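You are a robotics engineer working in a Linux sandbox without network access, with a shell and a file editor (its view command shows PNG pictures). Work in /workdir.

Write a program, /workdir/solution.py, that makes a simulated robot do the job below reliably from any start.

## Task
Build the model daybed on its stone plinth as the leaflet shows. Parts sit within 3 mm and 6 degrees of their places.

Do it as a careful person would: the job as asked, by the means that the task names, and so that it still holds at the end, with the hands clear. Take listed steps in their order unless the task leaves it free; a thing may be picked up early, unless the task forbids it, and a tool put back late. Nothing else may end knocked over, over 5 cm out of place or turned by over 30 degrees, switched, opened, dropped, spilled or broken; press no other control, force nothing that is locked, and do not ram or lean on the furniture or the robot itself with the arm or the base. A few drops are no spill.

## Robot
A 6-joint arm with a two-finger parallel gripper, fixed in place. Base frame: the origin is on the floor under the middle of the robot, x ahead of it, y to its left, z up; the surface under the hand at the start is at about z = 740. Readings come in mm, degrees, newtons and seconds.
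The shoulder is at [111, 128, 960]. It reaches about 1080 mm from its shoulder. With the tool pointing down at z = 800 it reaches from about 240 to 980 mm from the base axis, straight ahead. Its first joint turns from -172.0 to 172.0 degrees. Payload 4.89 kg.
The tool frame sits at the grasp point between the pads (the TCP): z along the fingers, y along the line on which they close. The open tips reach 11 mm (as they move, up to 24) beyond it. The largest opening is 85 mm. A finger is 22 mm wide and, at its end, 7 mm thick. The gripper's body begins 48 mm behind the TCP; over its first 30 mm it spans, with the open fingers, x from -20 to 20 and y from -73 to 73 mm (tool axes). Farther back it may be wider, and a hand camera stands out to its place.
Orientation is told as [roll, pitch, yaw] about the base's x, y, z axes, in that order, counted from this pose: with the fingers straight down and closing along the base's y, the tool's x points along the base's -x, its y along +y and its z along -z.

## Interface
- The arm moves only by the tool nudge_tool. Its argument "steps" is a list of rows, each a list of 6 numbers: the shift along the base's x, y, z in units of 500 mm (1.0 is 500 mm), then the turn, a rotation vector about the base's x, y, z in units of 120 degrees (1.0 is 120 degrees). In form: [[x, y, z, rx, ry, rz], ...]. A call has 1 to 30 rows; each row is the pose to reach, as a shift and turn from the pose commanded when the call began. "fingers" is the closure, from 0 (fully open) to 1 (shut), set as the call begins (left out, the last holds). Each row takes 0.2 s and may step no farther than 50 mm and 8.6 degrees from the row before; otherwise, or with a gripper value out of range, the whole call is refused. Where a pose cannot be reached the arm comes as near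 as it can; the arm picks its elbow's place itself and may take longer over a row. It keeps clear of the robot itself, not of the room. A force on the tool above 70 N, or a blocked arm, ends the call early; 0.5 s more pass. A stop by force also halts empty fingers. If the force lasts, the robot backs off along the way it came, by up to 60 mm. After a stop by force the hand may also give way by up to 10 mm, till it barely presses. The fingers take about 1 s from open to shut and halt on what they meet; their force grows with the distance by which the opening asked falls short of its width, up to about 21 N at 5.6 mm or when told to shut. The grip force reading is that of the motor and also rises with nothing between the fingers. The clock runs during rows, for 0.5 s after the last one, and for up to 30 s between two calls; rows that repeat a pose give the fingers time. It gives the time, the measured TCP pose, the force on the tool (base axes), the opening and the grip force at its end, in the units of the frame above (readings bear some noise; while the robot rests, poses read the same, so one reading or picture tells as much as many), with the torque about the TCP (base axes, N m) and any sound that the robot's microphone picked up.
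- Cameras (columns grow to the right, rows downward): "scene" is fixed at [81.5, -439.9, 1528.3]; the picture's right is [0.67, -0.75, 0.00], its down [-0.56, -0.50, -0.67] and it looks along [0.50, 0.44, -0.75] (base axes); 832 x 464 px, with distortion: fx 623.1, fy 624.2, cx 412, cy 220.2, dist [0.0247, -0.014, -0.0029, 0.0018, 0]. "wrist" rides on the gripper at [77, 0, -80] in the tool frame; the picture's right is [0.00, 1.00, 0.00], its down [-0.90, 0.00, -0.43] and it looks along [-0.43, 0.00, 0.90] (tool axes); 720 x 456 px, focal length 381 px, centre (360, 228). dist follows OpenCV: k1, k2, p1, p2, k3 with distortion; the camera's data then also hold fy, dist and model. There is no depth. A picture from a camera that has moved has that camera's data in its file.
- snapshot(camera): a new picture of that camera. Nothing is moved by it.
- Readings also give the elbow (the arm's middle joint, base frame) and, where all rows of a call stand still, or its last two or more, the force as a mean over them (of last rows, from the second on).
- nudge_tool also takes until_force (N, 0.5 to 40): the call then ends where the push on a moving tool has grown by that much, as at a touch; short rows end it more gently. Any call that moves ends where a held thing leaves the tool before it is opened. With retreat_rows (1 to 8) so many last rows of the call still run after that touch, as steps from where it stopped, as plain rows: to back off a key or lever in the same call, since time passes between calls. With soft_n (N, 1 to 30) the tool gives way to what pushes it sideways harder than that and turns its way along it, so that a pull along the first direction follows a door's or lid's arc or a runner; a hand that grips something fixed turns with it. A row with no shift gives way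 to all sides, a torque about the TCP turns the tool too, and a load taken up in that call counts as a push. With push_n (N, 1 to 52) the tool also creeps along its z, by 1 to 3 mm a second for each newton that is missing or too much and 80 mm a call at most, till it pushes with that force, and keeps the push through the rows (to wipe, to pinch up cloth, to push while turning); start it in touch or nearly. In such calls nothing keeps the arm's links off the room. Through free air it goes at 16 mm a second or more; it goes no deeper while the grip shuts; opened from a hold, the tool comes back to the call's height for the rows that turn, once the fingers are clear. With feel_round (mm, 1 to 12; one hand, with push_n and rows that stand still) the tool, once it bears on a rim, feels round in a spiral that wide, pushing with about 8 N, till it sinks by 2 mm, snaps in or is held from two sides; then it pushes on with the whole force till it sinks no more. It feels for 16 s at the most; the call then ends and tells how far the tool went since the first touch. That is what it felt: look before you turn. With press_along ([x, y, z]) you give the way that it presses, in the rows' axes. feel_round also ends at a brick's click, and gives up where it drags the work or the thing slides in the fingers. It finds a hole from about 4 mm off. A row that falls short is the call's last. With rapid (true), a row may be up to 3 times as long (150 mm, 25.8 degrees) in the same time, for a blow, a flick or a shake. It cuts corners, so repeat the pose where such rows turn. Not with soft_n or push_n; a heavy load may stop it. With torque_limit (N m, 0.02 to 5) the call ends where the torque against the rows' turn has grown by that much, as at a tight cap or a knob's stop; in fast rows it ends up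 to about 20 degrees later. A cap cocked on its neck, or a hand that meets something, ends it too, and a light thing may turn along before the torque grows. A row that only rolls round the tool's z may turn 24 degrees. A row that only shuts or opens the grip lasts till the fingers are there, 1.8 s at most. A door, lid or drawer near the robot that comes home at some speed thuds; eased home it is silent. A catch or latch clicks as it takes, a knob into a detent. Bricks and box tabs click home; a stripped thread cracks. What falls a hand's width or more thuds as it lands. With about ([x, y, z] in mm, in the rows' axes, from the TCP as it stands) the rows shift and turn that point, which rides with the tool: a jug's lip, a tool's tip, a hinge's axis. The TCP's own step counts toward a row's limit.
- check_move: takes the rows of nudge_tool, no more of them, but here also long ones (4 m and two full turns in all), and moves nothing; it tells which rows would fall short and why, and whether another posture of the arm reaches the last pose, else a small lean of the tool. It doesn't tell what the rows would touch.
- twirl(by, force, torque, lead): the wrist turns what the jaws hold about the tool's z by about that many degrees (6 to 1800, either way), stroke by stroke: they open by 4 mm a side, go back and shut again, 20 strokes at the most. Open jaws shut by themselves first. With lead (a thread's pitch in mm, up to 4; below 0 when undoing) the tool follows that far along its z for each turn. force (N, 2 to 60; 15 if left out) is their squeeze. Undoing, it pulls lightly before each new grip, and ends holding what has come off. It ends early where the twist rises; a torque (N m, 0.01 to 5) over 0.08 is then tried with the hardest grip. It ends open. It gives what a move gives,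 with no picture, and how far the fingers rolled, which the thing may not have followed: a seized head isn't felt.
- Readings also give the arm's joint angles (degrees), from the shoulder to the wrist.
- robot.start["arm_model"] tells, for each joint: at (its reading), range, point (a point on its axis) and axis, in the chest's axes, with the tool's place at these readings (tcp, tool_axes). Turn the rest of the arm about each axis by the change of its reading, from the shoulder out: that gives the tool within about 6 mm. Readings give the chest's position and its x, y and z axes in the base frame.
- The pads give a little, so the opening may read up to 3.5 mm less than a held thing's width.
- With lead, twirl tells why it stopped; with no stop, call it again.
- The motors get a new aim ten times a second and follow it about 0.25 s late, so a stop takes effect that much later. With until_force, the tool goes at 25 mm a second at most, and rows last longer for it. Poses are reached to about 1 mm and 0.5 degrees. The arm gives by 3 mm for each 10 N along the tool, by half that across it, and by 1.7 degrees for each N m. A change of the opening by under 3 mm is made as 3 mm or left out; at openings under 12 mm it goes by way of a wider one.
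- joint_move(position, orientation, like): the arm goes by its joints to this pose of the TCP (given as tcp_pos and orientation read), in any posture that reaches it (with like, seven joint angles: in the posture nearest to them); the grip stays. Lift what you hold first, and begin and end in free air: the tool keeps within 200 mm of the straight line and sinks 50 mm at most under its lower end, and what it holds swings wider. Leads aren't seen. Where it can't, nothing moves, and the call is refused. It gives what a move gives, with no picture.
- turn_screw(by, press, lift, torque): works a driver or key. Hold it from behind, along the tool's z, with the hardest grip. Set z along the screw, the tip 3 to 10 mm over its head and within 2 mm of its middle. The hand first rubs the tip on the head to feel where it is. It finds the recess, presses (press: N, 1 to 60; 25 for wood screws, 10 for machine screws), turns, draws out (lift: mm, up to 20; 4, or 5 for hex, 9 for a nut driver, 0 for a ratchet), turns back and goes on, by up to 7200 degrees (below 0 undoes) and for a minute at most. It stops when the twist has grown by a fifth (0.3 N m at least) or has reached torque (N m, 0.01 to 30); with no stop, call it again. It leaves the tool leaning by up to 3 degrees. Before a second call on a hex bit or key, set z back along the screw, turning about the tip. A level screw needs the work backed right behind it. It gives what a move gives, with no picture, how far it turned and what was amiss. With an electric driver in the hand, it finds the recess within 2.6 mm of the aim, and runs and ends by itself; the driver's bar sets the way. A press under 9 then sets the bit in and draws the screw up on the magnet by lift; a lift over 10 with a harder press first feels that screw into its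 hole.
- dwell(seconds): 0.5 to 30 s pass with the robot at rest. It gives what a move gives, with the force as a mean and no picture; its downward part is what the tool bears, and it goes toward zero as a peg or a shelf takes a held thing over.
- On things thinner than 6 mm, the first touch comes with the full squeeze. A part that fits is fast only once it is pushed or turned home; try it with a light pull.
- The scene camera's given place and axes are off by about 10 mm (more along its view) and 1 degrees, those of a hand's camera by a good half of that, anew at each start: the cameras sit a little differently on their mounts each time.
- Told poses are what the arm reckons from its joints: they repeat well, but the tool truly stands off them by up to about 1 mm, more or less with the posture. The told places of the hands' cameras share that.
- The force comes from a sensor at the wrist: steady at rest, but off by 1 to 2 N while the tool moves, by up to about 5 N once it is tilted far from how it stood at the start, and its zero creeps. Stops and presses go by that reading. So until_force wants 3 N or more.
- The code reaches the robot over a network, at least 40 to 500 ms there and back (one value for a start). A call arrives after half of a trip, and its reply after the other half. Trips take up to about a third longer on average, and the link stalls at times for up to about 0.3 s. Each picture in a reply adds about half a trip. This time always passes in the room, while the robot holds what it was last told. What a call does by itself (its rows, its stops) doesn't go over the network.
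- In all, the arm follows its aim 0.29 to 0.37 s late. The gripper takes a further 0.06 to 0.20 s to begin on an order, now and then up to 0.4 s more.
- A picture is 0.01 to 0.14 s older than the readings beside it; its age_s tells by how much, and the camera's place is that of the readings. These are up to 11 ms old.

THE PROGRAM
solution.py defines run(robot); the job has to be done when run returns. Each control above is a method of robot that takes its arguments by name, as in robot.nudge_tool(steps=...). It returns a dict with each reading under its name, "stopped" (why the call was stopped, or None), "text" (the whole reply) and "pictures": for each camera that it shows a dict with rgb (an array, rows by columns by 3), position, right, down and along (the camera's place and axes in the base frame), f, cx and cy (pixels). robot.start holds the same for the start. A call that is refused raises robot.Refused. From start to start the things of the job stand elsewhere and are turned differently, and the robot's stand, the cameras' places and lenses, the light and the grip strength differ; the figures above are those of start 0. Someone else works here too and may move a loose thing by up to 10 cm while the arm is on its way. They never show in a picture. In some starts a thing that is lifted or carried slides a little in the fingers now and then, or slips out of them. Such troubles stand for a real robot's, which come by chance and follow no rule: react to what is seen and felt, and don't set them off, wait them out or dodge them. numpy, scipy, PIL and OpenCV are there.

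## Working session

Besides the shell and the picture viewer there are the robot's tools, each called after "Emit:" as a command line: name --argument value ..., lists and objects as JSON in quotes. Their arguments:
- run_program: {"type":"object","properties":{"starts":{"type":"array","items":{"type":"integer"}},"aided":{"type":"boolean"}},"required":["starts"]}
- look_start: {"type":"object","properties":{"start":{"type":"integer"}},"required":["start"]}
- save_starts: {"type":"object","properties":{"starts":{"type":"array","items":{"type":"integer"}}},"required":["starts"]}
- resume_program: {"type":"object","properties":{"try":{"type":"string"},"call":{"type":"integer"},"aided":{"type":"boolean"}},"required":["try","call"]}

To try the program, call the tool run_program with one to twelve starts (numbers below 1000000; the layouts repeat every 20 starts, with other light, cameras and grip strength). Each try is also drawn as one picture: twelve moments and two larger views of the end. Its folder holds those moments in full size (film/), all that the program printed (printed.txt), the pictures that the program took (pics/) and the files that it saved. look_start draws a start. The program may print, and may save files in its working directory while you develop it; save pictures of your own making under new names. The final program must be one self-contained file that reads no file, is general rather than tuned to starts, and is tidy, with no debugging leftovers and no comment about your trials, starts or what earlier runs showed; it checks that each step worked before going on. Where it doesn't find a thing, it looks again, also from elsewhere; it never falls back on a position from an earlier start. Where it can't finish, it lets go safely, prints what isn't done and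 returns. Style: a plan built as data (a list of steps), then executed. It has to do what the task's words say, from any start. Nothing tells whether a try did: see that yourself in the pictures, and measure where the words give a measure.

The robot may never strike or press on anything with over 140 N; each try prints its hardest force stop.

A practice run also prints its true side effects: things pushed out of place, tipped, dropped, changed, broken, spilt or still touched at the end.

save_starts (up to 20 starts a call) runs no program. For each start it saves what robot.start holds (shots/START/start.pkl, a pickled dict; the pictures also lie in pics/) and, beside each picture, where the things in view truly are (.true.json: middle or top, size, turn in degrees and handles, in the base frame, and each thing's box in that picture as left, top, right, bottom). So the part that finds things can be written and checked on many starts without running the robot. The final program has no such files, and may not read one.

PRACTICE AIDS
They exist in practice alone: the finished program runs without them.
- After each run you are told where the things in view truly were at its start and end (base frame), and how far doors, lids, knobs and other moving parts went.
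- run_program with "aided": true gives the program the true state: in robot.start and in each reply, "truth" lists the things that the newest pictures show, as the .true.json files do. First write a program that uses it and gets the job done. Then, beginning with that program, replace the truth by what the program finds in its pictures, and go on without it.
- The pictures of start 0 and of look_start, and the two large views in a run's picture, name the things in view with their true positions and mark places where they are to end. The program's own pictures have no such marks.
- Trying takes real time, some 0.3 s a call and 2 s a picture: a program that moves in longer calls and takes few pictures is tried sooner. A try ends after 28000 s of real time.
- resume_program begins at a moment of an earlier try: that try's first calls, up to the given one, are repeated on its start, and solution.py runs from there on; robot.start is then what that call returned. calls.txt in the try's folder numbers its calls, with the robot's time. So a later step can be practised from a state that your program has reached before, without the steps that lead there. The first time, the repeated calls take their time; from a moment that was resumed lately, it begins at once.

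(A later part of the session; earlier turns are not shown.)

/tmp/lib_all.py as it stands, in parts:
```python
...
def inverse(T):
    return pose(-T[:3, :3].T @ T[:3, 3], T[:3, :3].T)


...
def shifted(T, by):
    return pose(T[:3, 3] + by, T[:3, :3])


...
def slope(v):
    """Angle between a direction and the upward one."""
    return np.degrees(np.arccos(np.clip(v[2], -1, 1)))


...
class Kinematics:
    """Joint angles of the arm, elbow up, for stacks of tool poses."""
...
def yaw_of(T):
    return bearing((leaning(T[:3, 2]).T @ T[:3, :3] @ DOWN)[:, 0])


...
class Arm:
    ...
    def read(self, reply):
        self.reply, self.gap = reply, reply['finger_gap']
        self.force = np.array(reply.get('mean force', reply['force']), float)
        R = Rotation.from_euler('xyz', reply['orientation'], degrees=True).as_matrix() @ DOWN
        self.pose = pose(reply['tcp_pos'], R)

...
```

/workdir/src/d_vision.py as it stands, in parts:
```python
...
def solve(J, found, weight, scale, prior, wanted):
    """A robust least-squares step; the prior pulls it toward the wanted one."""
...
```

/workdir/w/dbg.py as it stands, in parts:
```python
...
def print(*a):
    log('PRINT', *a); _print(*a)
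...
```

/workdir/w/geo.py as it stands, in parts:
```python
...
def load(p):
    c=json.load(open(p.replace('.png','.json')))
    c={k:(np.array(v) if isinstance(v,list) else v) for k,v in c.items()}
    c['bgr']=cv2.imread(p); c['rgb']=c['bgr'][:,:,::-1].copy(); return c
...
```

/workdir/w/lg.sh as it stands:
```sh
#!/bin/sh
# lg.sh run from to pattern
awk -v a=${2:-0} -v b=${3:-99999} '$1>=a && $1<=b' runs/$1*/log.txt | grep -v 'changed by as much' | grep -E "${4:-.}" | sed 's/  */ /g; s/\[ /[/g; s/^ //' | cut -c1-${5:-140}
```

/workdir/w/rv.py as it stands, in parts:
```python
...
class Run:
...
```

```bash
cd /workdir && ls runs/011_start0 | head -20; wc -l runs/011_start0/calls.txt; head -c 1500 runs/011_start0/calls.txt; echo; w/lg.sh 011_start0 400 99999 'STEP|PRINT| in |inspect|pressed|stopped|park|shove|set down|held' | head -90
```

```text
calls.txt
film
film.png
log.txt
pics
printed.txt
solution.py
state.pkl
971 runs/011_start0/calls.txt
1 2.1 s nudge_tool
2 2.5 s snapshot
3 4.5 s nudge_tool
4 4.9 s snapshot
5 9.3 s nudge_tool
6 9.7 s snapshot
7 12.5 s nudge_tool
8 12.9 s snapshot
9 16.6 s nudge_tool
10 17.0 s snapshot
11 20.1 s nudge_tool
12 20.4 s snapshot
13 24.1 s nudge_tool
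14 24.5 s snapshot
15 27.1 s nudge_tool
16 27.5 s snapshot
17 33.8 s nudge_tool
18 34.2 s snapshot
19 36.8 s nudge_tool
20 37.2 s snapshot
21 39.7 s nudge_tool
22 40.1 s snapshot
23 44.6 s nudge_tool
24 44.9 s snapshot
25 47.2 s nudge_tool
26 47.6 s snapshot
27 49.9 s nudge_tool
28 50.2 s snapshot
29 52.5 s nudge_tool
30 52.9 s snapshot
31 55.3 s nudge_tool
32 55.7 s snapshot
33 58.0 s nudge_tool
34 58.3 s snapshot
35 60.6 s nudge_tool
36 61.0 s snapshot
37 63.2 s nudge_tool
38 63.6 s snapshot
39 65.9 s nudge_tool
40 66.2 s snapshot
41 68.5 s nudge_tool
42 69.0 s snapshot
43 71.4 s nudge_tool
44 71.8 s snapshot
45 73.8 s nudge_tool
46 74.1 s snapshot
47 76.5 s nudge_tool
48 76.9 s snapshot
49 79.1 s nudge_tool
50 79.5 s snapshot
51 81.7 s nudge_tool
52 82.1 s snapshot
53 84.6 s nudge_tool
54 85.0 s snapshot
55 86.9 s nudge_tool
56 87.3 s snapshot
57 108.1 s nudge_tool
58 108.5 s snapshot
59 110.1 s nudge_tool
60 114.3 s nudge_tool
61 116.3 s nudge_tool
62 118.1 s nudge_tool
63 118.5 s snapshot
64 124.7 s nudge_tool
65 125.1 s snapshot
66 127.1 s nudge_tool
67 127.5 s snapshot
68 129.9 s nudge_tool
69 131.5 s nudge_tool
70 133.3 s nudge_tool
71 133.6 s snapshot
72 139.8 s nudge_tool
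73 140.2 s snapshot
74 141.8 s nudge_tool
75 146.0 s 
400.6 #085 held [0.41 -0. 0.03 0. 0. 0. ] 0.83 0.88
405.8 #085 in short 16.31 force [0.8 -1.1 1.6] at [-0.64 -0.38 16.38 0.13 -0.31 0.12]
408.5 #086 held [-0.1 -0. -0.12 0. 0.25 -0.02] 0.87 0.88
410.7 #087 held [0.46 -0.01 -0.12 -0. 0.21 -0.01] 0.82 0.88
414.3 #087 in short 16.20 force [0.8 -1.3 1.6] at [1.89 -0.44 16.12 -0.17 0.1 0.07]
415.6 #087 PRINT Trying again: the long apron does not go in
425.6 #088 held [0.09 -0. 0.08 -0. -0.69 -0.01] 0.80 0.81
430.1 #088 set down -0.30 [-0.4 0. 3.4]
433.7 #088 STEP long apron (0 -45.00 34) from [700. 83. 756.] cost 0.4 w18 tip[32, 0, 12] tilt 0/0 gaps 36/30 drop 0.0
443.5 #090 held [-0.25 -0. 0.42 -0. -0.23 0.08] 0.95 1.00
452.7 #091 held [0.1 -0. 0.09 -0. 0.65 -0.06] 0.92 0.93
455.6 #092 held [0.51 0. 0.17 0. 0.58 -0.08] 0.85 0.96
458.9 #092 in short 2.71 force [0.4 -1.2 1.7] at [0.02 -0.04 2.4 -0.55 0. 0.18]
461.9 #093 held [0.08 0.05 -0.28 0.01 1.02 -0.06] 0.92 0.94
464.2 #094 held [0.43 -0.01 -0.01 -0. 0.17 -0.01] 0.92 0.93
466.5 #095 held [0.36 -0.01 -0.04 0. 0.1 -0.01] 0.90 0.94
468.8 #096 held [0.9 -0. -0.03 0. -0.03 0. ] 0.86 0.90
473.8 #096 in short 16.10 force [0.7 -0.1 2. ] at [-0.2 1.72 16.19 0.15 -0.02 -0.24]
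476.5 #097 held [0.33 -0.01 -0.04 -0. 0.24 -0.04] 0.86 0.91
478.8 #098 held [0.59 0. -0.01 0. 0.05 -0. ] 0.85 0.89
481.1 #099 held [-0.03 -0. 0. 0. 0.03 -0. ] 0.90 0.90
483.3 #100 held [-0.01 0. 0.01 -0. 0.01 -0. ] 0.90 0.90
489.2 #100 in short 6.32 force [0.9 -1.2 1.7] at [-0.1 -1. 6.35 0.06 -0.01 -0.3 ]
492.3 #101 held [-0.81 -0.02 -0.29 -0.01 -3.07 0.09] 0.71 0.87
494.5 #102 held [-0.34 -0.01 0.03 0. -0.16 -0. ] 0.87 0.92
496.8 #103 held [-0.93 0. -0.07 -0. 0.02 -0.02] 0.84 0.95
499.1 #104 held [-0.61 -0. -0. -0. -0.05 -0.01] 0.87 0.95
504.8 #104 in short 5.19 force [0.3 -0.3 1.6] at [1.26 -1.13 4.99 -0.36 -0.29 -0.09]
506.4 #104 PRINT Trying again: the long apron does not go in
514.4 #105 held [-0.86 -0.02 -0.2 -0.01 -4.29 0.02] 0.57 0.97
518.9 #105 set down -0.59 [1. -0.9 2.4]
522.4 #105 STEP long apron (0 -45.00 34) from [700. 84. 756.] cost 0.4 w18 tip[32, 0, 12] tilt 1/0 gaps 36/30 drop 0.0
531.9 #107 held [-0.17 -0.02 -0.33 -0. 0.62 -0.13] 0.89 0.99
541.1 #108 held [1.49 0.01 0.05 0. 0.87 0.01] 0.85 0.81
543.9 #109 held [0.19 0.01 0.15 0. 0.74 0.02] 0.95 0.96
546.1 #110 held [0.2 0.01 0.15 -0. 0.82 0.02] 0.92 0.92
548.4 #111 held [0.31 0.01 0.14 0. 0.82 0.02] 0.95 0.97
551.8 #111 in short -0.30 force [0.3 -0.4 1.9] at [-0.34 -0.27 -0.4 -0.17 0. 0.11]
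555.3 #112 inspect [-0.02 -0.19 -0.25 -0.03 0.02 -0.04] 0.92 0.92
555.3 #112 STEP long apron (0 45.00 34) from [750. 89. 755.] cost 0.5 w18 tip[32, 0, 15] tilt 2/0 gaps 36/30 drop 0.0
570.3 #114 held [-0.11 0.02 0.23 0. -2.23 -0.01] 0.73 0.83
572.8 #115 held [-1.15 -0.01 -0.18 -0. -0.02 -0.01] 0.80 0.88
575.3 #116 held [-0.74 -0. -0.08 -0. 0.01 -0.01] 0.84 0.90
577.5 #117 held [0.02 -0. -0.04 -0. -0.02 -0. ] 0.88 0.88
579.8 #118 held [-0.43 -0. -0.03 -0. -0.02 -0.01] 0.83 0.88
582.0 #119 held [-0.09 0. 0.01 -0. -0.03 -0.01] 0.88 0.89
585.8 #119 in short 15.77 force [0.5 -0.4 1.4] at [0.37 -0.07 15.72 0.1 0.19 -0.26]
588.6 #120 held [-0.6 -0. -0.05 0. -0.46 -0.05] 0.82 0.90
590.9 #121 held [-0.17 0. -0.02 -0. 0. -0.01] 0.89 0.90
593.2 #122 held [-0.65 0.01 -0.05 0. 0.02 -0.01] 0.83 0.89
595.4 #123 held [-0.05 -0. 0.02 -0. 0.01 0. ] 0.90 0.90
599.0 #123 in short 15.80 force [0.6 -1.2 1.6] at [-1.03 0.4 15.95 -0.25 0.1 -0.22]
601.7 #124 held [-0.06 -0. -0.01 -0. -0.24 0.02] 0.89 0.90
605.2 #124 in short 15.72 force [0.8 -0.2 1.6] at [-0.92 -0.53 15.81 -0.15 0.2 -0.21]
608.1 #125 held [0.15 -0. 0.05 -0. -0.19 0.01] 0.90 0.91
610.4 #126 held [-1.31 -0.01 -0.06 -0. -0.13 0.01] 0.83 0.90
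612.6 #127 held [-0.03 0. -0.01 0. -0.01 -0.01] 0.89 0.89
615.1 #128 held [-0.1 0.01 0.01 -0. 0.02 -0.02] 0.89 0.90
620.9 #128 in short 5.35 force [1. 0.4 1.3] at [1.21 0.78 5.4 -0.08 0.2 0.3 ]
622.5 #128 PRINT Trying again: the long apron does not go in
626.0 #129 held [-2.62 -0.01 -0.43 -0.02 -4.34 0.13] 0.58 1.01
632.4 #129 set down -0.23 [0.1 -1.2 1.1]
636.0 #129 STEP long apron (0 45.00 34) from [751. 85. 756.] cost 0.4 w18 tip[32, 0, 12] tilt 0/0 gaps 36/30 drop 0.0
645.9 #131 held [-0.15 -0. -0.06 0. 0.16 -0.21] 0.88 0.98
655.3 #132 held [0.2 -0. -0.17 0. 0.61 0.07] 0.93 0.93
658.2 #133 held [0.7 -0. -0.1 0. 0.69 0.08] 0.87 0.95
660.4 #134 held [0.8 -0. -0.07 0. 0.06 -0. ] 0.87 0.91
662.6 #135 held [-0.03 -0. 0.03 0. 0.06 0.01] 0.92 0.92
664.9 #136 held [0.62 -0. -0.01 -0. -0.04 0. ] 0.89 0.90
669.6 #136 in short 5.99 force [1.1 -0.4 0.8] at [-0.17 -0.16 5.9 -0.17 0.2 0.04]
672.6 #137 held [-1.33 0.01 -0.34 -0. -3.77 0.05] 0.60 0.93
674.9 #138 held [-0.49 -0. -0.12 0. -0.38 -0.02] 0.87 0.94
677.2 #139 held [-0.03 0. -0.02 0. 0.02 0. ] 0.96 0.96
679.4 #140 held [-0.03 0. -0.02 0. 0. 0. ] 0.96 0.96
683.7 #140 in short 5.86 force [0.4 -0.7 0.7] at [-1.17 -0.07 5.7 -0.3 0. 0.13]
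686.7 #141 held [-0.58 -0. -0.51 -0. -3.51 0.03] 0.74 0.94
689.0 #142 held [-0.01 -0.01 -0.01 0. -0.54 -0.03] 0.95 0.93
691.2 #143 held [-0.03 -0. -0.01 0. -0.37 -0.03] 0.96 0.95
693.6 #144 held [-0.02 0. -0.01 0. -0.43 -0.03] 0.95 0.96
699.7 #144 in short 1.47 force [0.1 1.2 0.9] at [-0.66 -0.74 1.43 -0.07 0.1 0.16]
703.3 #145 inspect [-0.2 -0.65 1.07 -0.17 -0. -0.01] 0.88 0.93
703.3 #145 STEP seat frame (0 0 56) from [603. 306. 746.] cost 0.2 w14 tip[0, 0, 2] tilt 0/0 gaps 32/26 drop 0.0
717.0 #147 held [0. -0. -0.12 -0. 0.11 -0. ] 1.05 1.06
722.7 #148 held [0.03 0.01 -0.12 0.01 0.12 -0.02] 0.84 0.86
725.2 #149 held [0.02 -0. -0.12 0.01 0.12 -0.04] 0.84 0.86
727.8 #150 held [1.61 -0.08 -0.1 -0.04 0.07 0.09] 0.78 0.56
730.2 #151 held [0.01 0.01 -0.09 0.01 0.1 -0.05] 0.77 0.78
732.5 #152 held [1.44 0.08 -0.1 0.07 0.03 -0.25] 0.77 0.56
734.8 #153 held [1.65 -0.11 -0.1 -0.06 -0. 0.16] 0.77 0.56
739.5 #153 in short -0.06 force [0.5 -0.3 1.1] at [0.05 0.29 -0.06 0.3 -0.01 -0.02]
```

```bash
cd /workdir && w/lg.sh 011_start0 740 99999 'STEP|PRINT| in |inspect|pressed|stopped|park|shove|set down|END|took' | head -90; cat runs/011_start0/printed.txt | tail -20
```

```text
742.8 #154 inspect [0.19 0.05 -0.07 -0.08 0.05 -0.02] 0.84 0.84
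742.8 #154 STEP yellow pad (0 -19.10 64) from [653. 414. 746.] cost 0.3 w37 tip[-18, 0, 6] tilt 0/0 gaps 55/49 drop 0.0
754.4 #155 took short -0.13 error [0.44 0.1 0.17] gap 36.80 force [0.6 -0.39 1.96]
774.2 #161 in short -0.55 force [0.8 -0.4 1.5] at [0.3 -0.46 -0.51 -0.14 0.1 -0.23]
777.6 #162 inspect [0.35 -0.56 -0.55 -0.24 -0.03 -0.26] 0.71 0.99
777.6 #162 STEP red pad (0 18.60 64) None
777.6 #162 shove
812.8 #166 STEP red pad (0 18.60 64) from [610. 454. 746.] cost 2.7 w37 tip[-18, 0, 8] tilt 0/0 gaps 55/49 drop 5.8
822.3 #167 took short 0.40 error [-0.38 -0.3 0.7 ] gap 36.80 force [0.7 -0.14 0.76]
835.1 #170 in short 0.24 force [-0.3 -0.3 0.6] at [0.11 -0.03 6.03 0. -0.1 -0.12]
844.4 #170 pressed -0.80 [-0.1 -1. 1.1]
846.2 #171 inspect [-0.63 0.63 1.59 1.29 -0.04 -0.38] 0.43 0.65
846.2 #171 STEP bolster (-86 0 76) from [676. -182. 747.] cost 0.1 w15 tip[0, 0, 3] tilt 0/0 gaps 33/27 drop 0.0
860.6 #172 took short 0.02 error [0.45 0.09 0.21] gap 15.90 force [0.55 0.39 1.04]
880.1 #178 in short 4.47 force [0.1 -0.5 2.8] at [-0.21 0. 4.5 0.1 0.19 -0.25]
890.9 #181 in short 3.64 force [-0.2 0.3 3.1] at [-0.34 0.5 3.6 0.09 -0.29 -0.12]
896.9 #182 in short 4.23 force [-0.4 -1. 3. ] at [-0.37 -0.29 4.21 0.19 -0.19 0.56]
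905.0 #184 in short 3.86 force [0.8 -0.8 2.2] at [0.83 -0.02 3.92 0.34 0.28 -0.04]
906.4 #184 PRINT Trying again: the bolster does not go in
916.5 #185 set down -0.20 [-0.3 -1. 1.3]
920.0 #185 STEP bolster (-86 0 76) from [454. -273. 747.] cost 0.1 w15 tip[0, 0, 3] tilt 0/0 gaps 33/27 drop 0.0
933.1 #186 took short -0.05 error [-0.67 -0.12 -0.04] gap 15.90 force [0.42 -0.44 0.75]
949.0 #190 in short 1.44 force [1. -0.2 2.1] at [-0.45 0.21 1.44 -0.17 -0.13 0.02]
952.5 #191 inspect [0.84 -0.74 -0.04 -0.06 0.21 0.05] 0.27 0.53
952.5 #191 STEP bolster (86 0 76) from [669. -185. 752.] cost 0.2 w15 tip[0, 0, 3] tilt 3/0 gaps 33/27 drop 0.0
956.4 #192 PRINT Trying again: the bolster lies a little differently
956.4 #192 STEP bolster (86 0 76) from [672. -186. 752.] cost 0.2 w15 tip[0, 0, 3] tilt 3/0 gaps 33/27 drop 0.0
963.5 #193 PRINT Trying again: the bolster lies a little differently
963.5 #193 STEP bolster (86 0 76) from [675. -184. 752.] cost 0.2 w15 tip[0, 0, 3] tilt 3/0 gaps 33/27 drop 0.0
972.1 #194 took short 0.00 error [-0.26 0.26 -0.01] gap 0.00 force [0.08 0.09 1.11]
973.9 #194 PRINT Trying again: the bolster is not in the fingers
988.7 #198 STEP bolster (86 0 76) from [634. -223. 747.] cost 0.2 w15 tip[12, 0, 3] tilt 0/0 gaps 33/27 drop 0.0
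1001.5 #199 took short -0.07 error [-0.31 -0.74 0.03] gap 15.90 force [-0.45 -1.21 0.69]
1023.1 #205 in short 4.63 force [1.3 -0.4 2.1] at [0.23 0.1 4.66 -0.15 -0.4 -0.4 ]
1029.2 #206 in short 4.44 force [0.6 -0.3 3.3] at [-0.92 0.45 4.43 0.08 0.09 -0.15]
1041.9 #210 in short 3.67 force [0. -0.9 3.6] at [-0.63 -0.27 3.68 -0.11 -0.03 0.16]
1050.4 #212 in short 3.68 force [-0.3 -0.9 4.8] at [1.61 -0.01 3.69 0.13 -0.17 0.22]
1051.7 #212 PRINT Trying again: the bolster does not go in
1063.3 #213 set down -0.10 [0.1 -0.1 1.7]
1066.8 #213 STEP bolster (86 0 76) from [640. -216. 751.] cost 0.2 w15 tip[0, 0, 3] tilt 4/0 gaps 33/27 drop 0.0
1074.6 #214 took short -0.02 error [-0.25 -0.3 0.3 ] gap 15.90 force [0.55 -0.06 0.67]
1096.1 #220 in short 4.08 force [0.1 -0.9 2.7] at [-0.21 0.1 4.06 0.22 -0.15 0.09]
1106.7 #223 in short 5.01 force [0.7 -0.8 3.8] at [0.02 1.16 5.01 0.18 0.06 -0.25]
1114.9 #225 in short 4.69 force [-0.1 0. 3.4] at [0.31 -0.15 4.69 0.28 0.06 0.23]
1125.6 #228 in short 4.59 force [0.2 -1.2 3. ] at [0.75 0.57 4.59 0.08 -0.03 -0.02]
1127.0 #228 PRINT Trying again: the bolster does not go in
1138.6 #229 set down 1.47 [0.2 -0.3 2.2]
1142.2 #229 STEP bolster (86 0 76) from [641. -216. 754.] cost 0.2 w15 tip[0, 0, 3] tilt 4/0 gaps 33/27 drop 0.0
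1151.5 #230 took short 0.30 error [0.38 0.41 0.47] gap 15.90 force [-0.25 -0.12 1.1 ]
1164.8 #233 in short 5.28 force [0. 0.4 2.9] at [-0.38 -1.37 5.26 -0.05 -0.84 0.28]
1179.5 #237 in short 5.41 force [0.4 -0.6 4.4] at [-0.52 1.4 5.4 0.16 -0.01 -0.16]
1190.2 #240 in short 3.98 force [1.2 -0.2 3.6] at [-0.3 -0.57 3.93 0.18 -0.91 -0.22]
1204.8 #244 in short 5.64 force [-0.2 0. 4.8] at [0.98 0.09 5.67 0.12 0.32 0.35]
1206.1 #244 PRINT Trying again: the bolster does not go in
1217.2 #245 set down 4.75 [0. -0.8 2. ]
1220.8 #245 STEP bolster (86 0 76) from [643. -214. 760.] cost 0.4 w15 tip[0, 0, 3] tilt 10/0 gaps 33/27 drop 0.0
1222.5 #246 PRINT Trying again: the bolster is not where it was
1238.0 #250 STEP bolster (86 0 76) from [634. -222. 748.] cost 0.2 w15 tip[12, 0, 3] tilt 2/0 gaps 33/27 drop 0.0
1250.8 #251 took short 0.43 error [-0.11 0.64 0.51] gap 15.90 force [0.03 -1.08 0.59]
1272.6 #257 in short 1.96 force [-0.4 -0.5 1.9] at [-0.06 -0.51 1.95 0.25 0.03 -0.39]
1285.4 #261 in short 2.12 force [-0.5 0.7 3. ] at [-0.35 0.46 2.22 -0.25 -0.36 0.09]
1293.8 #263 in short 1.59 force [0. 0.7 1.5] at [-0.46 -1.32 1.58 0.16 0.04 -0.35]
1297.3 #264 inspect [-1.75 -1.96 0.55 0.04 0.03 -0.04] 0.09 0.53
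1297.3 #264 STEP low table (0 0 76) from [424. 19. 752.] cost 0.3 w46 tip[0, 0, 16] tilt 0/0 gaps 64/58 drop 0.0
1307.5 #265 took short 0.18 error [0.22 -0.46 0.37] gap 46.10 force [-0.19 -0.21 0.44]
1317.7 #268 in short 1.37 force [0. -0.3 1.1] at [-0.2 0.02 1.37 -0.07 0.2 0.18]
1321.2 #269 inspect [0.41 0.28 0.56 0.6 0.41 -0.42] 0.46 0.69
1321.2 #269 STEP cushion (-50 0 76) from [730. -263. 747.] cost 0.1 w34 tip[0, 0, 3] tilt 0/0 gaps 52/46 drop 0.0
1331.7 #270 took short 0.42 error [-0.22 -0.11 0.52] gap 35.70 force [-0.2 0.21 1.12]
1343.2 #273 in short 17.22 force [-0.4 -1. 1.6] at [0.09 0.07 17.22 0.02 0.2 -0.05]
1352.9 #276 !stopped stopped in row 3: the force on the tool passed its limit at 71 N (the readings are from after the stop); the commanded 
1357.6 #277 in short 14.65 force [1. -1.4 5.6] at [2.2 1.38 14.65 -0.15 -0.75 -0.07]
1367.3 #280 !stopped stopped in row 3: the force on the tool passed its limit at 75 N (the readings are from after the stop); the commanded 
1372.1 #281 in short 14.34 force [0.6 0.7 7. ] at [2.8 0.48 14.35 0.15 -1.15 0.19]
1381.6 #284 !stopped stopped in row 3: the force on the tool passed its limit at 76 N (the readings are from after the stop); the commanded 
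1386.4 #285 in short 14.44 force [-1. -0.2 9.2] at [2.71 0.76 14.45 0.18 -0.84 0.06]
1388.0 #285 PRINT Trying again: the cushion does not go in
1398.9 #286 set down -2.60 [-0.1 -1.1 -0.4]
1402.5 #286 STEP cushion (-50 0 76) from [655. -275. 747.] cost 0.1 w34 tip[0, 0, 3] tilt 0/0 gaps 52/46 drop 0.0
1411.7 #287 took short 0.53 error [0.17 -0.41 0.53] gap 35.70 force [-1.01 -0.61 0.48]
1435.8 #293 PRINT Trying again: the cushion is not in the fingers
1450.2 #297 STEP cushion (-50 0 76) from [731. -262. 745.] cost 0.3 w34 tip[0, 0, 5] tilt 6/0 gaps 52/46 drop 0.0
1460.5 #298 took short 0.33 error [-0.61 -0.26 0.49] gap 35.70 force [-0.02 0.34 0.08]
1468.0 #299 PRINT Trying again: the arm was stopped on its way: None
1478.8 #300 set down -1.53 [0.3 -0.3 0.5]
1482.4 #300 STEP cushion (-50 0 76) None
1482.4 #300 PRINT Trying again: there is no way to take the cushion
1499.7 #304 STEP cushion (-50 0 76) from [729. -261. 746.] cost 0.3 w34 tip[0, 0, 5] tilt 5/0 gaps 52/46 drop 0.0
1509.1 #305 took short 0.22 error [0.17 -0.12 0.21] gap 35.70 force [-0.43 -0.51 -0.13]
1517.4 #306 PRINT Trying again: the arm was stopped on its way: None
Trying again: the long apron does not go in
Trying again: the long apron does not go in
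Trying again: the bolster does not go in
Trying again: the bolster lies a little differently
Trying again: the bolster lies a little differently
Trying again: the bolster is not in the fingers
Trying again: the bolster does not go in
Trying again: the bolster does not go in
Trying again: the bolster does not go in
Trying again: the bolster is not where it was
Trying again: the cushion does not go in
Trying again: the cushion is not in the fingers
Trying again: the arm was stopped on its way: None
Trying again: there is no way to take the cushion
Trying again: the arm was stopped on its way: None
Trying again: the cushion lies a little differently
Trying again: the arm was stopped on its way: None
Trying again: the arm was stopped on its way: None
Trying again: the arm was stopped on its way: None
Giving up: the arm was stopped on its way: None. Not put in: cushion, cushion, backrest, armrest, armrest
```

View /workdir/runs/011_start0/film.png

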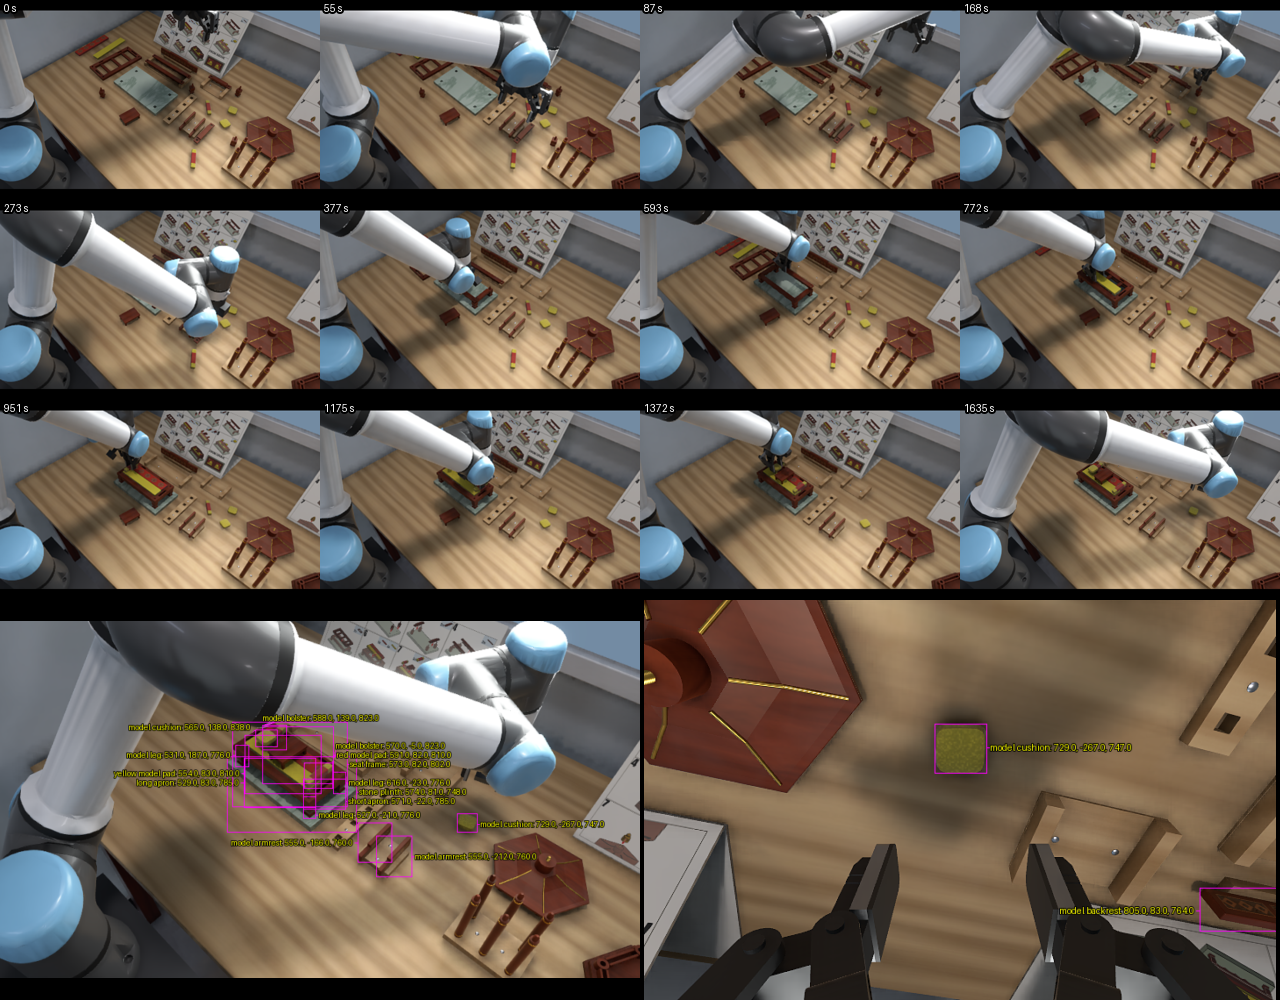

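View /workdir/start0/pics/000_scene.png

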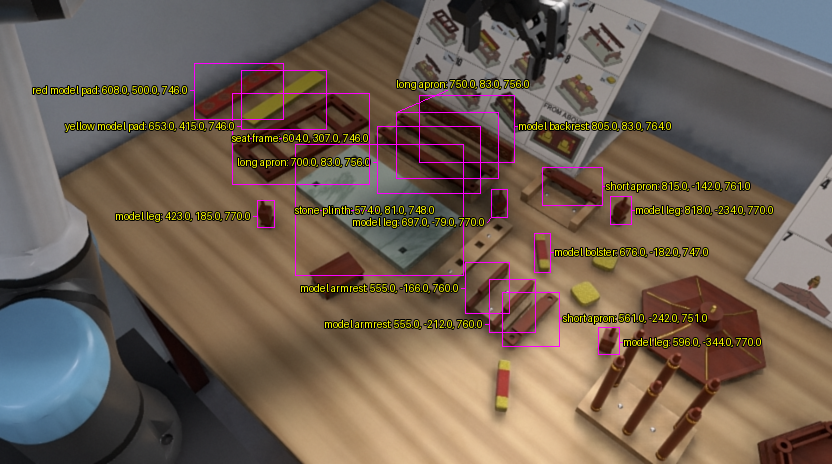

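View /workdir/runs/005_start0/pics/005_wrist.png

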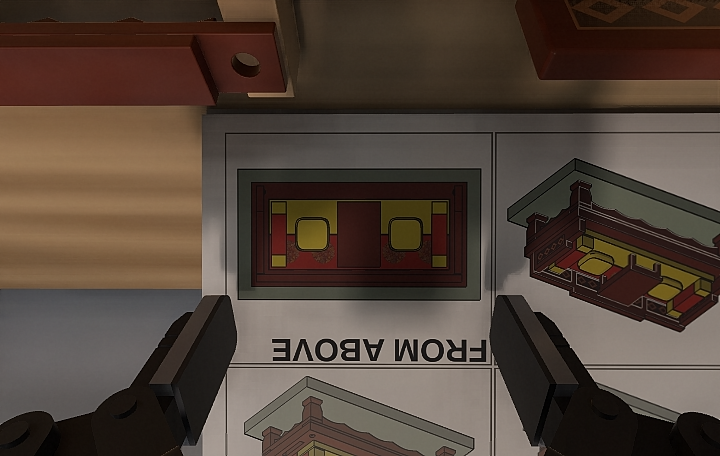

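```bash
cd /workdir && ls runs/005_start0/pics runs/006_start0/pics runs/007_start0/pics runs/004_start0/pics | head -120; ls w; cat w/rv.py
```

```text
runs/004_start0/pics:
000_scene.json
000_scene.png
000_wrist.json
000_wrist.png
003_wrist.json
003_wrist.png
006_wrist.json
006_wrist.png
008_wrist.json
008_wrist.png
010_wrist.json
010_wrist.png
013_wrist.json
013_wrist.png
015_wrist.json
015_wrist.png

runs/005_start0/pics:
000_scene.json
000_scene.png
000_wrist.json
000_wrist.png
005_wrist.json
005_wrist.png
008_wrist.json
008_wrist.png
012_wrist.json
012_wrist.png
015_wrist.json
015_wrist.png
019_wrist.json
019_wrist.png
022_wrist.json
022_wrist.png
026_wrist.json
026_wrist.png
029_wrist.json
029_wrist.png
033_wrist.json
033_wrist.png
036_wrist.json
036_wrist.png
040_wrist.json
040_wrist.png
045_wrist.json
045_wrist.png
050_wrist.json
050_wrist.png
055_wrist.json
055_wrist.png
060_wrist.json
060_wrist.png
065_wrist.json
065_wrist.png
070_wrist.json
070_wrist.png
075_wrist.json
075_wrist.png
080_wrist.json
080_wrist.png
085_wrist.json
085_wrist.png
090_wrist.json
090_wrist.png

runs/006_start0/pics:
000_scene.json
000_scene.png
000_wrist.json
000_wrist.png
006_scene.json
006_scene.png
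007_wrist.json
007_wrist.png
010_scene.json
010_scene.png
011_wrist.json
011_wrist.png
014_scene.json
014_scene.png
015_wrist.json
015_wrist.png
018_scene.json
018_scene.png
019_wrist.json
019_wrist.png
021_scene.json
021_scene.png
023_scene.json
023_scene.png
027_wrist.json
027_wrist.png
030_wrist.json
030_wrist.png
032_wrist.json
032_wrist.png
035_wrist.json
035_wrist.png
037_wrist.json
037_wrist.png
040_wrist.json
040_wrist.png
042_wrist.json
042_wrist.png
044_wrist.json
044_wrist.png
047_wrist.json
047_wrist.png
051_wrist.json
051_wrist.png
053_wrist.json
053_wrist.png
056_wrist.json
056_wrist.png
058_wrist.json
058_wrist.png
061_wrist.json
061_wrist.png
063_wrist.json
a.png
all.txt
b.png
base.py
c.png
cal0.py
d.png
dbg.py
det.py
dev.py
e1.py
e2.py
e3.py
exp_head.py
frameT.pkl
geo.py
lg.sh
m0.png
m1.png
m2.png
m3.png
m4.png
mont.py
rv.py
sub.py
t.py
t1.py
t2.py
t3.py
t4.py
t5.py
exec(open('/workdir/w/dev.py').read())
class Run:
    def __init__(s,name):
        s.dir=sorted(glob.glob(f'/workdir/runs/{name}*'))[-1]; s.S={}
        f=open(s.dir+'/state.pkl','rb')
        while True:
            try: d=pickle.load(f); s.S[d['n']]=d
            except Exception: break
        s.pics=sorted(glob.glob(s.dir+'/pics/*_wrist.png'),key=lambda p:int(os.path.basename(p).split('_')[0]))
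        s.cam=Camera(s.S[1]['tint']); s.cam.seat=s.S[max(s.S)]['seat']
    def view(s,n):
        d=s.S[n]; off=len(s.pics)-len(s.S)
        return mkview(dict(told=d['told'],gap=d['gap'],rgb=cv2.imread(s.pics[n-1+max(off,0)])[:,:,::-1].copy()),s.cam)
    def things(s,n): return [Thing(KINDS[k],T,None if b is None else PLAN[b]) for k,T,b in s.S[n]['things']]
    def room(s,n):
        d=s.S[n]; r=Room(d['plinth']); r.bench=S=d['bench']; r.things=s.things(n)
        r.holders=[(h,S) for h in HOLDERS]; r.clutter=[(WALLS,S),(OTHER_KIT,S),(LEAFLET,S@pose((-50,50,0)))]
        return r
    def img(s,n,draw=True,crop=None,k=1):
        v=s.view(n); d=s.S[n]; im=cv2.resize(gam(v.rgb[:,:,::-1]),None,fx=k,fy=k,interpolation=cv2.INTER_CUBIC)
        items=[t.placed for t in s.things(n)]+([(PLINTH,d['plinth'])] if d['plinth'] is not None else [])
        if d['held']:
            nm,H=d['held'][:2]; T=v.tool@H
            c=[i for i,t in enumerate(s.things(n)) if t.kind.name==nm and not t.built]
            items=[(KINDS[nm].solid,T)]+[it for i,it in enumerate(items) if not(i in c and np.linalg.norm(it[1][:3,3]-T[:3,3])<30)]
        for i,it in enumerate(items if draw else []):
            e=seen_edges(*it,v,[o for o in items if o is not it],4/k)
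            if e is not None:
                for p in e.uv: cv2.circle(im,tuple(int(round(((a+.5)*k-.5)*16)) for a in p),12,(255,255,0) if d['held'] and i==0 else (0,255,0),-1,cv2.LINE_AA,4)
        if crop: im=im[crop[1]*k:crop[3]*k,crop[0]*k:crop[2]*k].copy()
        cv2.putText(im,'#%d'%n,(3,14),0,.5,(255,255,255))
        return im
if __name__=='__main__':
    import argparse
    a=argparse.ArgumentParser(); a.add_argument('run'); a.add_argument('n',type=int,nargs='+'); a.add_argument('-c',type=int,nargs=4); a.add_argument('-k',type=int,default=1); a.add_argument('-w',type=int,default=2); a.add_argument('-p',action='store_true')
    a=a.parse_args(); R=Run(a.run)
    montage([R.img(n,not a.p,a.c,a.k) for n in a.n],a.w)
```

```bash
cd /workdir && cat w/dev.py | head -60; cat > w/t6.py <<'E'
import sys; sys.argv=sys.argv[:1]
src=open('/workdir/w/rv.py').read().split("if __name__")[0]; exec(src)
R=Run('011_start0')
start=pickle.load(open('/workdir/shots/0/start.pkl','rb'))
kin=Kinematics(start)
for n in (299,300,306,307):
    d=R.S[n]; print(n,d['t'],d['pose'][:3,3].round(),round(yaw_of(d['pose'])),kin.solve(d['pose'][None])[0].round(), d['held'] and d['held'][0])
d=R.S[299]; nm,H,w,goal=d['held']
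G=shifted(goal,25*Z)@inverse(H); print(G[:3,3],yaw_of(G),slope(-G[:3,2]),kin.solve(G[None])[0].round())
E
python3 w/t6.py; sed -n '/^14[56]/p' runs/011_start0/calls.txt | head; awk '$2>1458 && $2<1480' runs/011_start0/calls.txt
```

```text
import glob,os,pickle,sys,json,time
_here=os.path.dirname(os.path.abspath(__file__)) if '__file__' in globals() else '/workdir/w'
_src=''.join(open(f).read() for f in sorted(glob.glob('/workdir/src/*.py')))
open('/tmp/lib_all.py','w').write(_src)
exec(compile(_src,'/tmp/lib_all.py','exec'),globals())
np.set_printoptions(precision=2,suppress=True,linewidth=160)
def gam(im,g=0.7): return (255*(np.clip(im,0,255)/255.)**g).astype(np.uint8)
def montage(ims,cols,path='/workdir/w/a.png'):
    h=max(i.shape[0] for i in ims); w=max(i.shape[1] for i in ims)
    ims=[cv2.copyMakeBorder(i,0,h-i.shape[0],0,w-i.shape[1],0) for i in ims]
    while len(ims)%cols: ims.append(ims[0]*0)
    cv2.imwrite(path,np.vstack([np.hstack(ims[i:i+cols]) for i in range(0,len(ims),cols)]))
def overlay(view,items,size=480,pad=12,draw=True):
    """items: list of (solid,T); crop round the first"""
    s,T=items[0]
    uv,_=view.project(carry(T,s.corners)); lo=uv.min(0)-pad; hi=uv.max(0)+pad
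    lo=np.maximum(lo,0); hi=np.minimum(hi,view.size)
    if (hi<=lo+4).any(): return np.zeros((size,size,3),np.uint8)
    k=size/max(hi-lo)
    M=np.array([[k,0,-lo[0]*k],[0,k,-lo[1]*k]])
    im=cv2.warpAffine(gam(view.rgb[:,:,::-1]),M,tuple(int(v) for v in (hi-lo)*k),flags=cv2.INTER_CUBIC)
    for s,T in items if draw else []:
        e=seen_edges(s,T,view)
        if e is None: continue
        for p,o in zip(e.uv,e.outline):
            cv2.circle(im,tuple(int(round(v*16)) for v in (p-lo)*k),14,(0,255,0) if o else (255,200,0),-1,cv2.LINE_AA,4)
    return im
def ortho(view,T,x,y,k=10,grid=5):
    """the plane z=0 of T, k px per mm"""
    gx,gy=np.meshgrid(np.arange(x[0],x[1],1/k),np.arange(y[1],y[0],-1/k))
    uv,_=view.project(carry(T,np.c_[gx.ravel(),gy.ravel(),0*gx.ravel()]))
    uv=uv.reshape(*gx.shape,2).astype(np.float32)
    im=gam(cv2.remap(np.ascontiguousarray(view.rgb[:,:,::-1]),uv[...,0],uv[...,1],cv2.INTER_CUBIC),0.55)
    for a in np.arange(np.ceil(x[0]/grid)*grid,x[1],grid):
        for b in np.arange(np.ceil(y[0]/grid)*grid,y[1],grid):
            cv2.circle(im,(int(round((a-x[0])*k)),int(round((y[1]-b)*k))),1,(0,255,0) if a and b else (255,0,0),-1)
        if a%(2*grid)==0: cv2.putText(im,'%d'%a,(int((a-x[0])*k)-8,im.shape[0]-3),0,.35,(255,255,255))
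    for b in np.arange(np.ceil(y[0]/grid)*grid,y[1],grid):
        if b%(2*grid)==0: cv2.putText(im,'%d'%b,(0,int((y[1]-b)*k)+4),0,.35,(255,255,255))
    return im
def mkview(d,cam):
    T=d['told']; v=View(dict(rgb=d['rgb'],position=T[:3,3],right=T[:3,0],down=T[:3,1],along=T[:3,2],f=380.8,cx=360.,cy=228.),cam,d['gap']); return v
def loadrun(name,P):
    L=pickle.load(open(glob.glob(f'/workdir/runs/{name}*/log.pkl')[0],'rb'))
    cam=Camera(table_chroma(L[0][1]['rgb'])); D={}
    for t,d in L: D.setdefault(t,[]).append(mkview(d,cam) if 'told' in d else d)
    P,r=calibrate(cam,D['cal'],P,(14,10,8,4,3,2,2))
    print('cal',P[:3,3],cam.seat[:3,3],np.degrees(rotation_vector(cam.seat[:3,:3])),r)
    for k in D:
        for v in D[k]:
            if isinstance(v,View): v.mask_hand()
    return D,cam,P
def loadlog(pat):
    L=pickle.load(open(sorted(glob.glob(f'/workdir/runs/{pat}/log.pkl'))[-1],'rb')); D={}; cam=None
    for t,d in L:
        if isinstance(d,dict) and 'png' in d:
            d['rgb']=cv2.imdecode(d['png'],1)
            cam=cam or Camera(table_chroma(d['rgb']))
            D.setdefault(t,[]).append(mkview(d,cam))
        else: D[t]=d
299 1462.4 [ 727. -263.  826.] 15 [[-34.  39.  87. 130.  86. -49.]] cushion
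300 1474.2 [ 727. -262.  827.] 15 [[-34.  39.  87. 130.  86. -49.]] cushion
306 1510.9 [ 727. -262.  827.] 15 [[-34.  39.  86. 129.  86. -49.]] cushion
307 1524.6 [ 727. -261.  828.] 15 [[-33.  39.  86. 129.  86. -48.]] cushion
[575.98 131.41 869.88] 88.64098173579362 0.0013904290344206617 [[ -0.  16. 115. 131.  90. -89.]]
145 279.1 s nudge_tool
146 280.9 s nudge_tool
887 1458.7 s nudge_tool
888 1460.5 s nudge_tool
889 1462.4 s nudge_tool
890 1462.8 s snapshot
891 1468.0 s nudge_tool
892 1469.5 s nudge_tool
893 1474.2 s nudge_tool
894 1474.5 s snapshot
895 1476.3 s nudge_tool
896 1478.8 s nudge_tool
```

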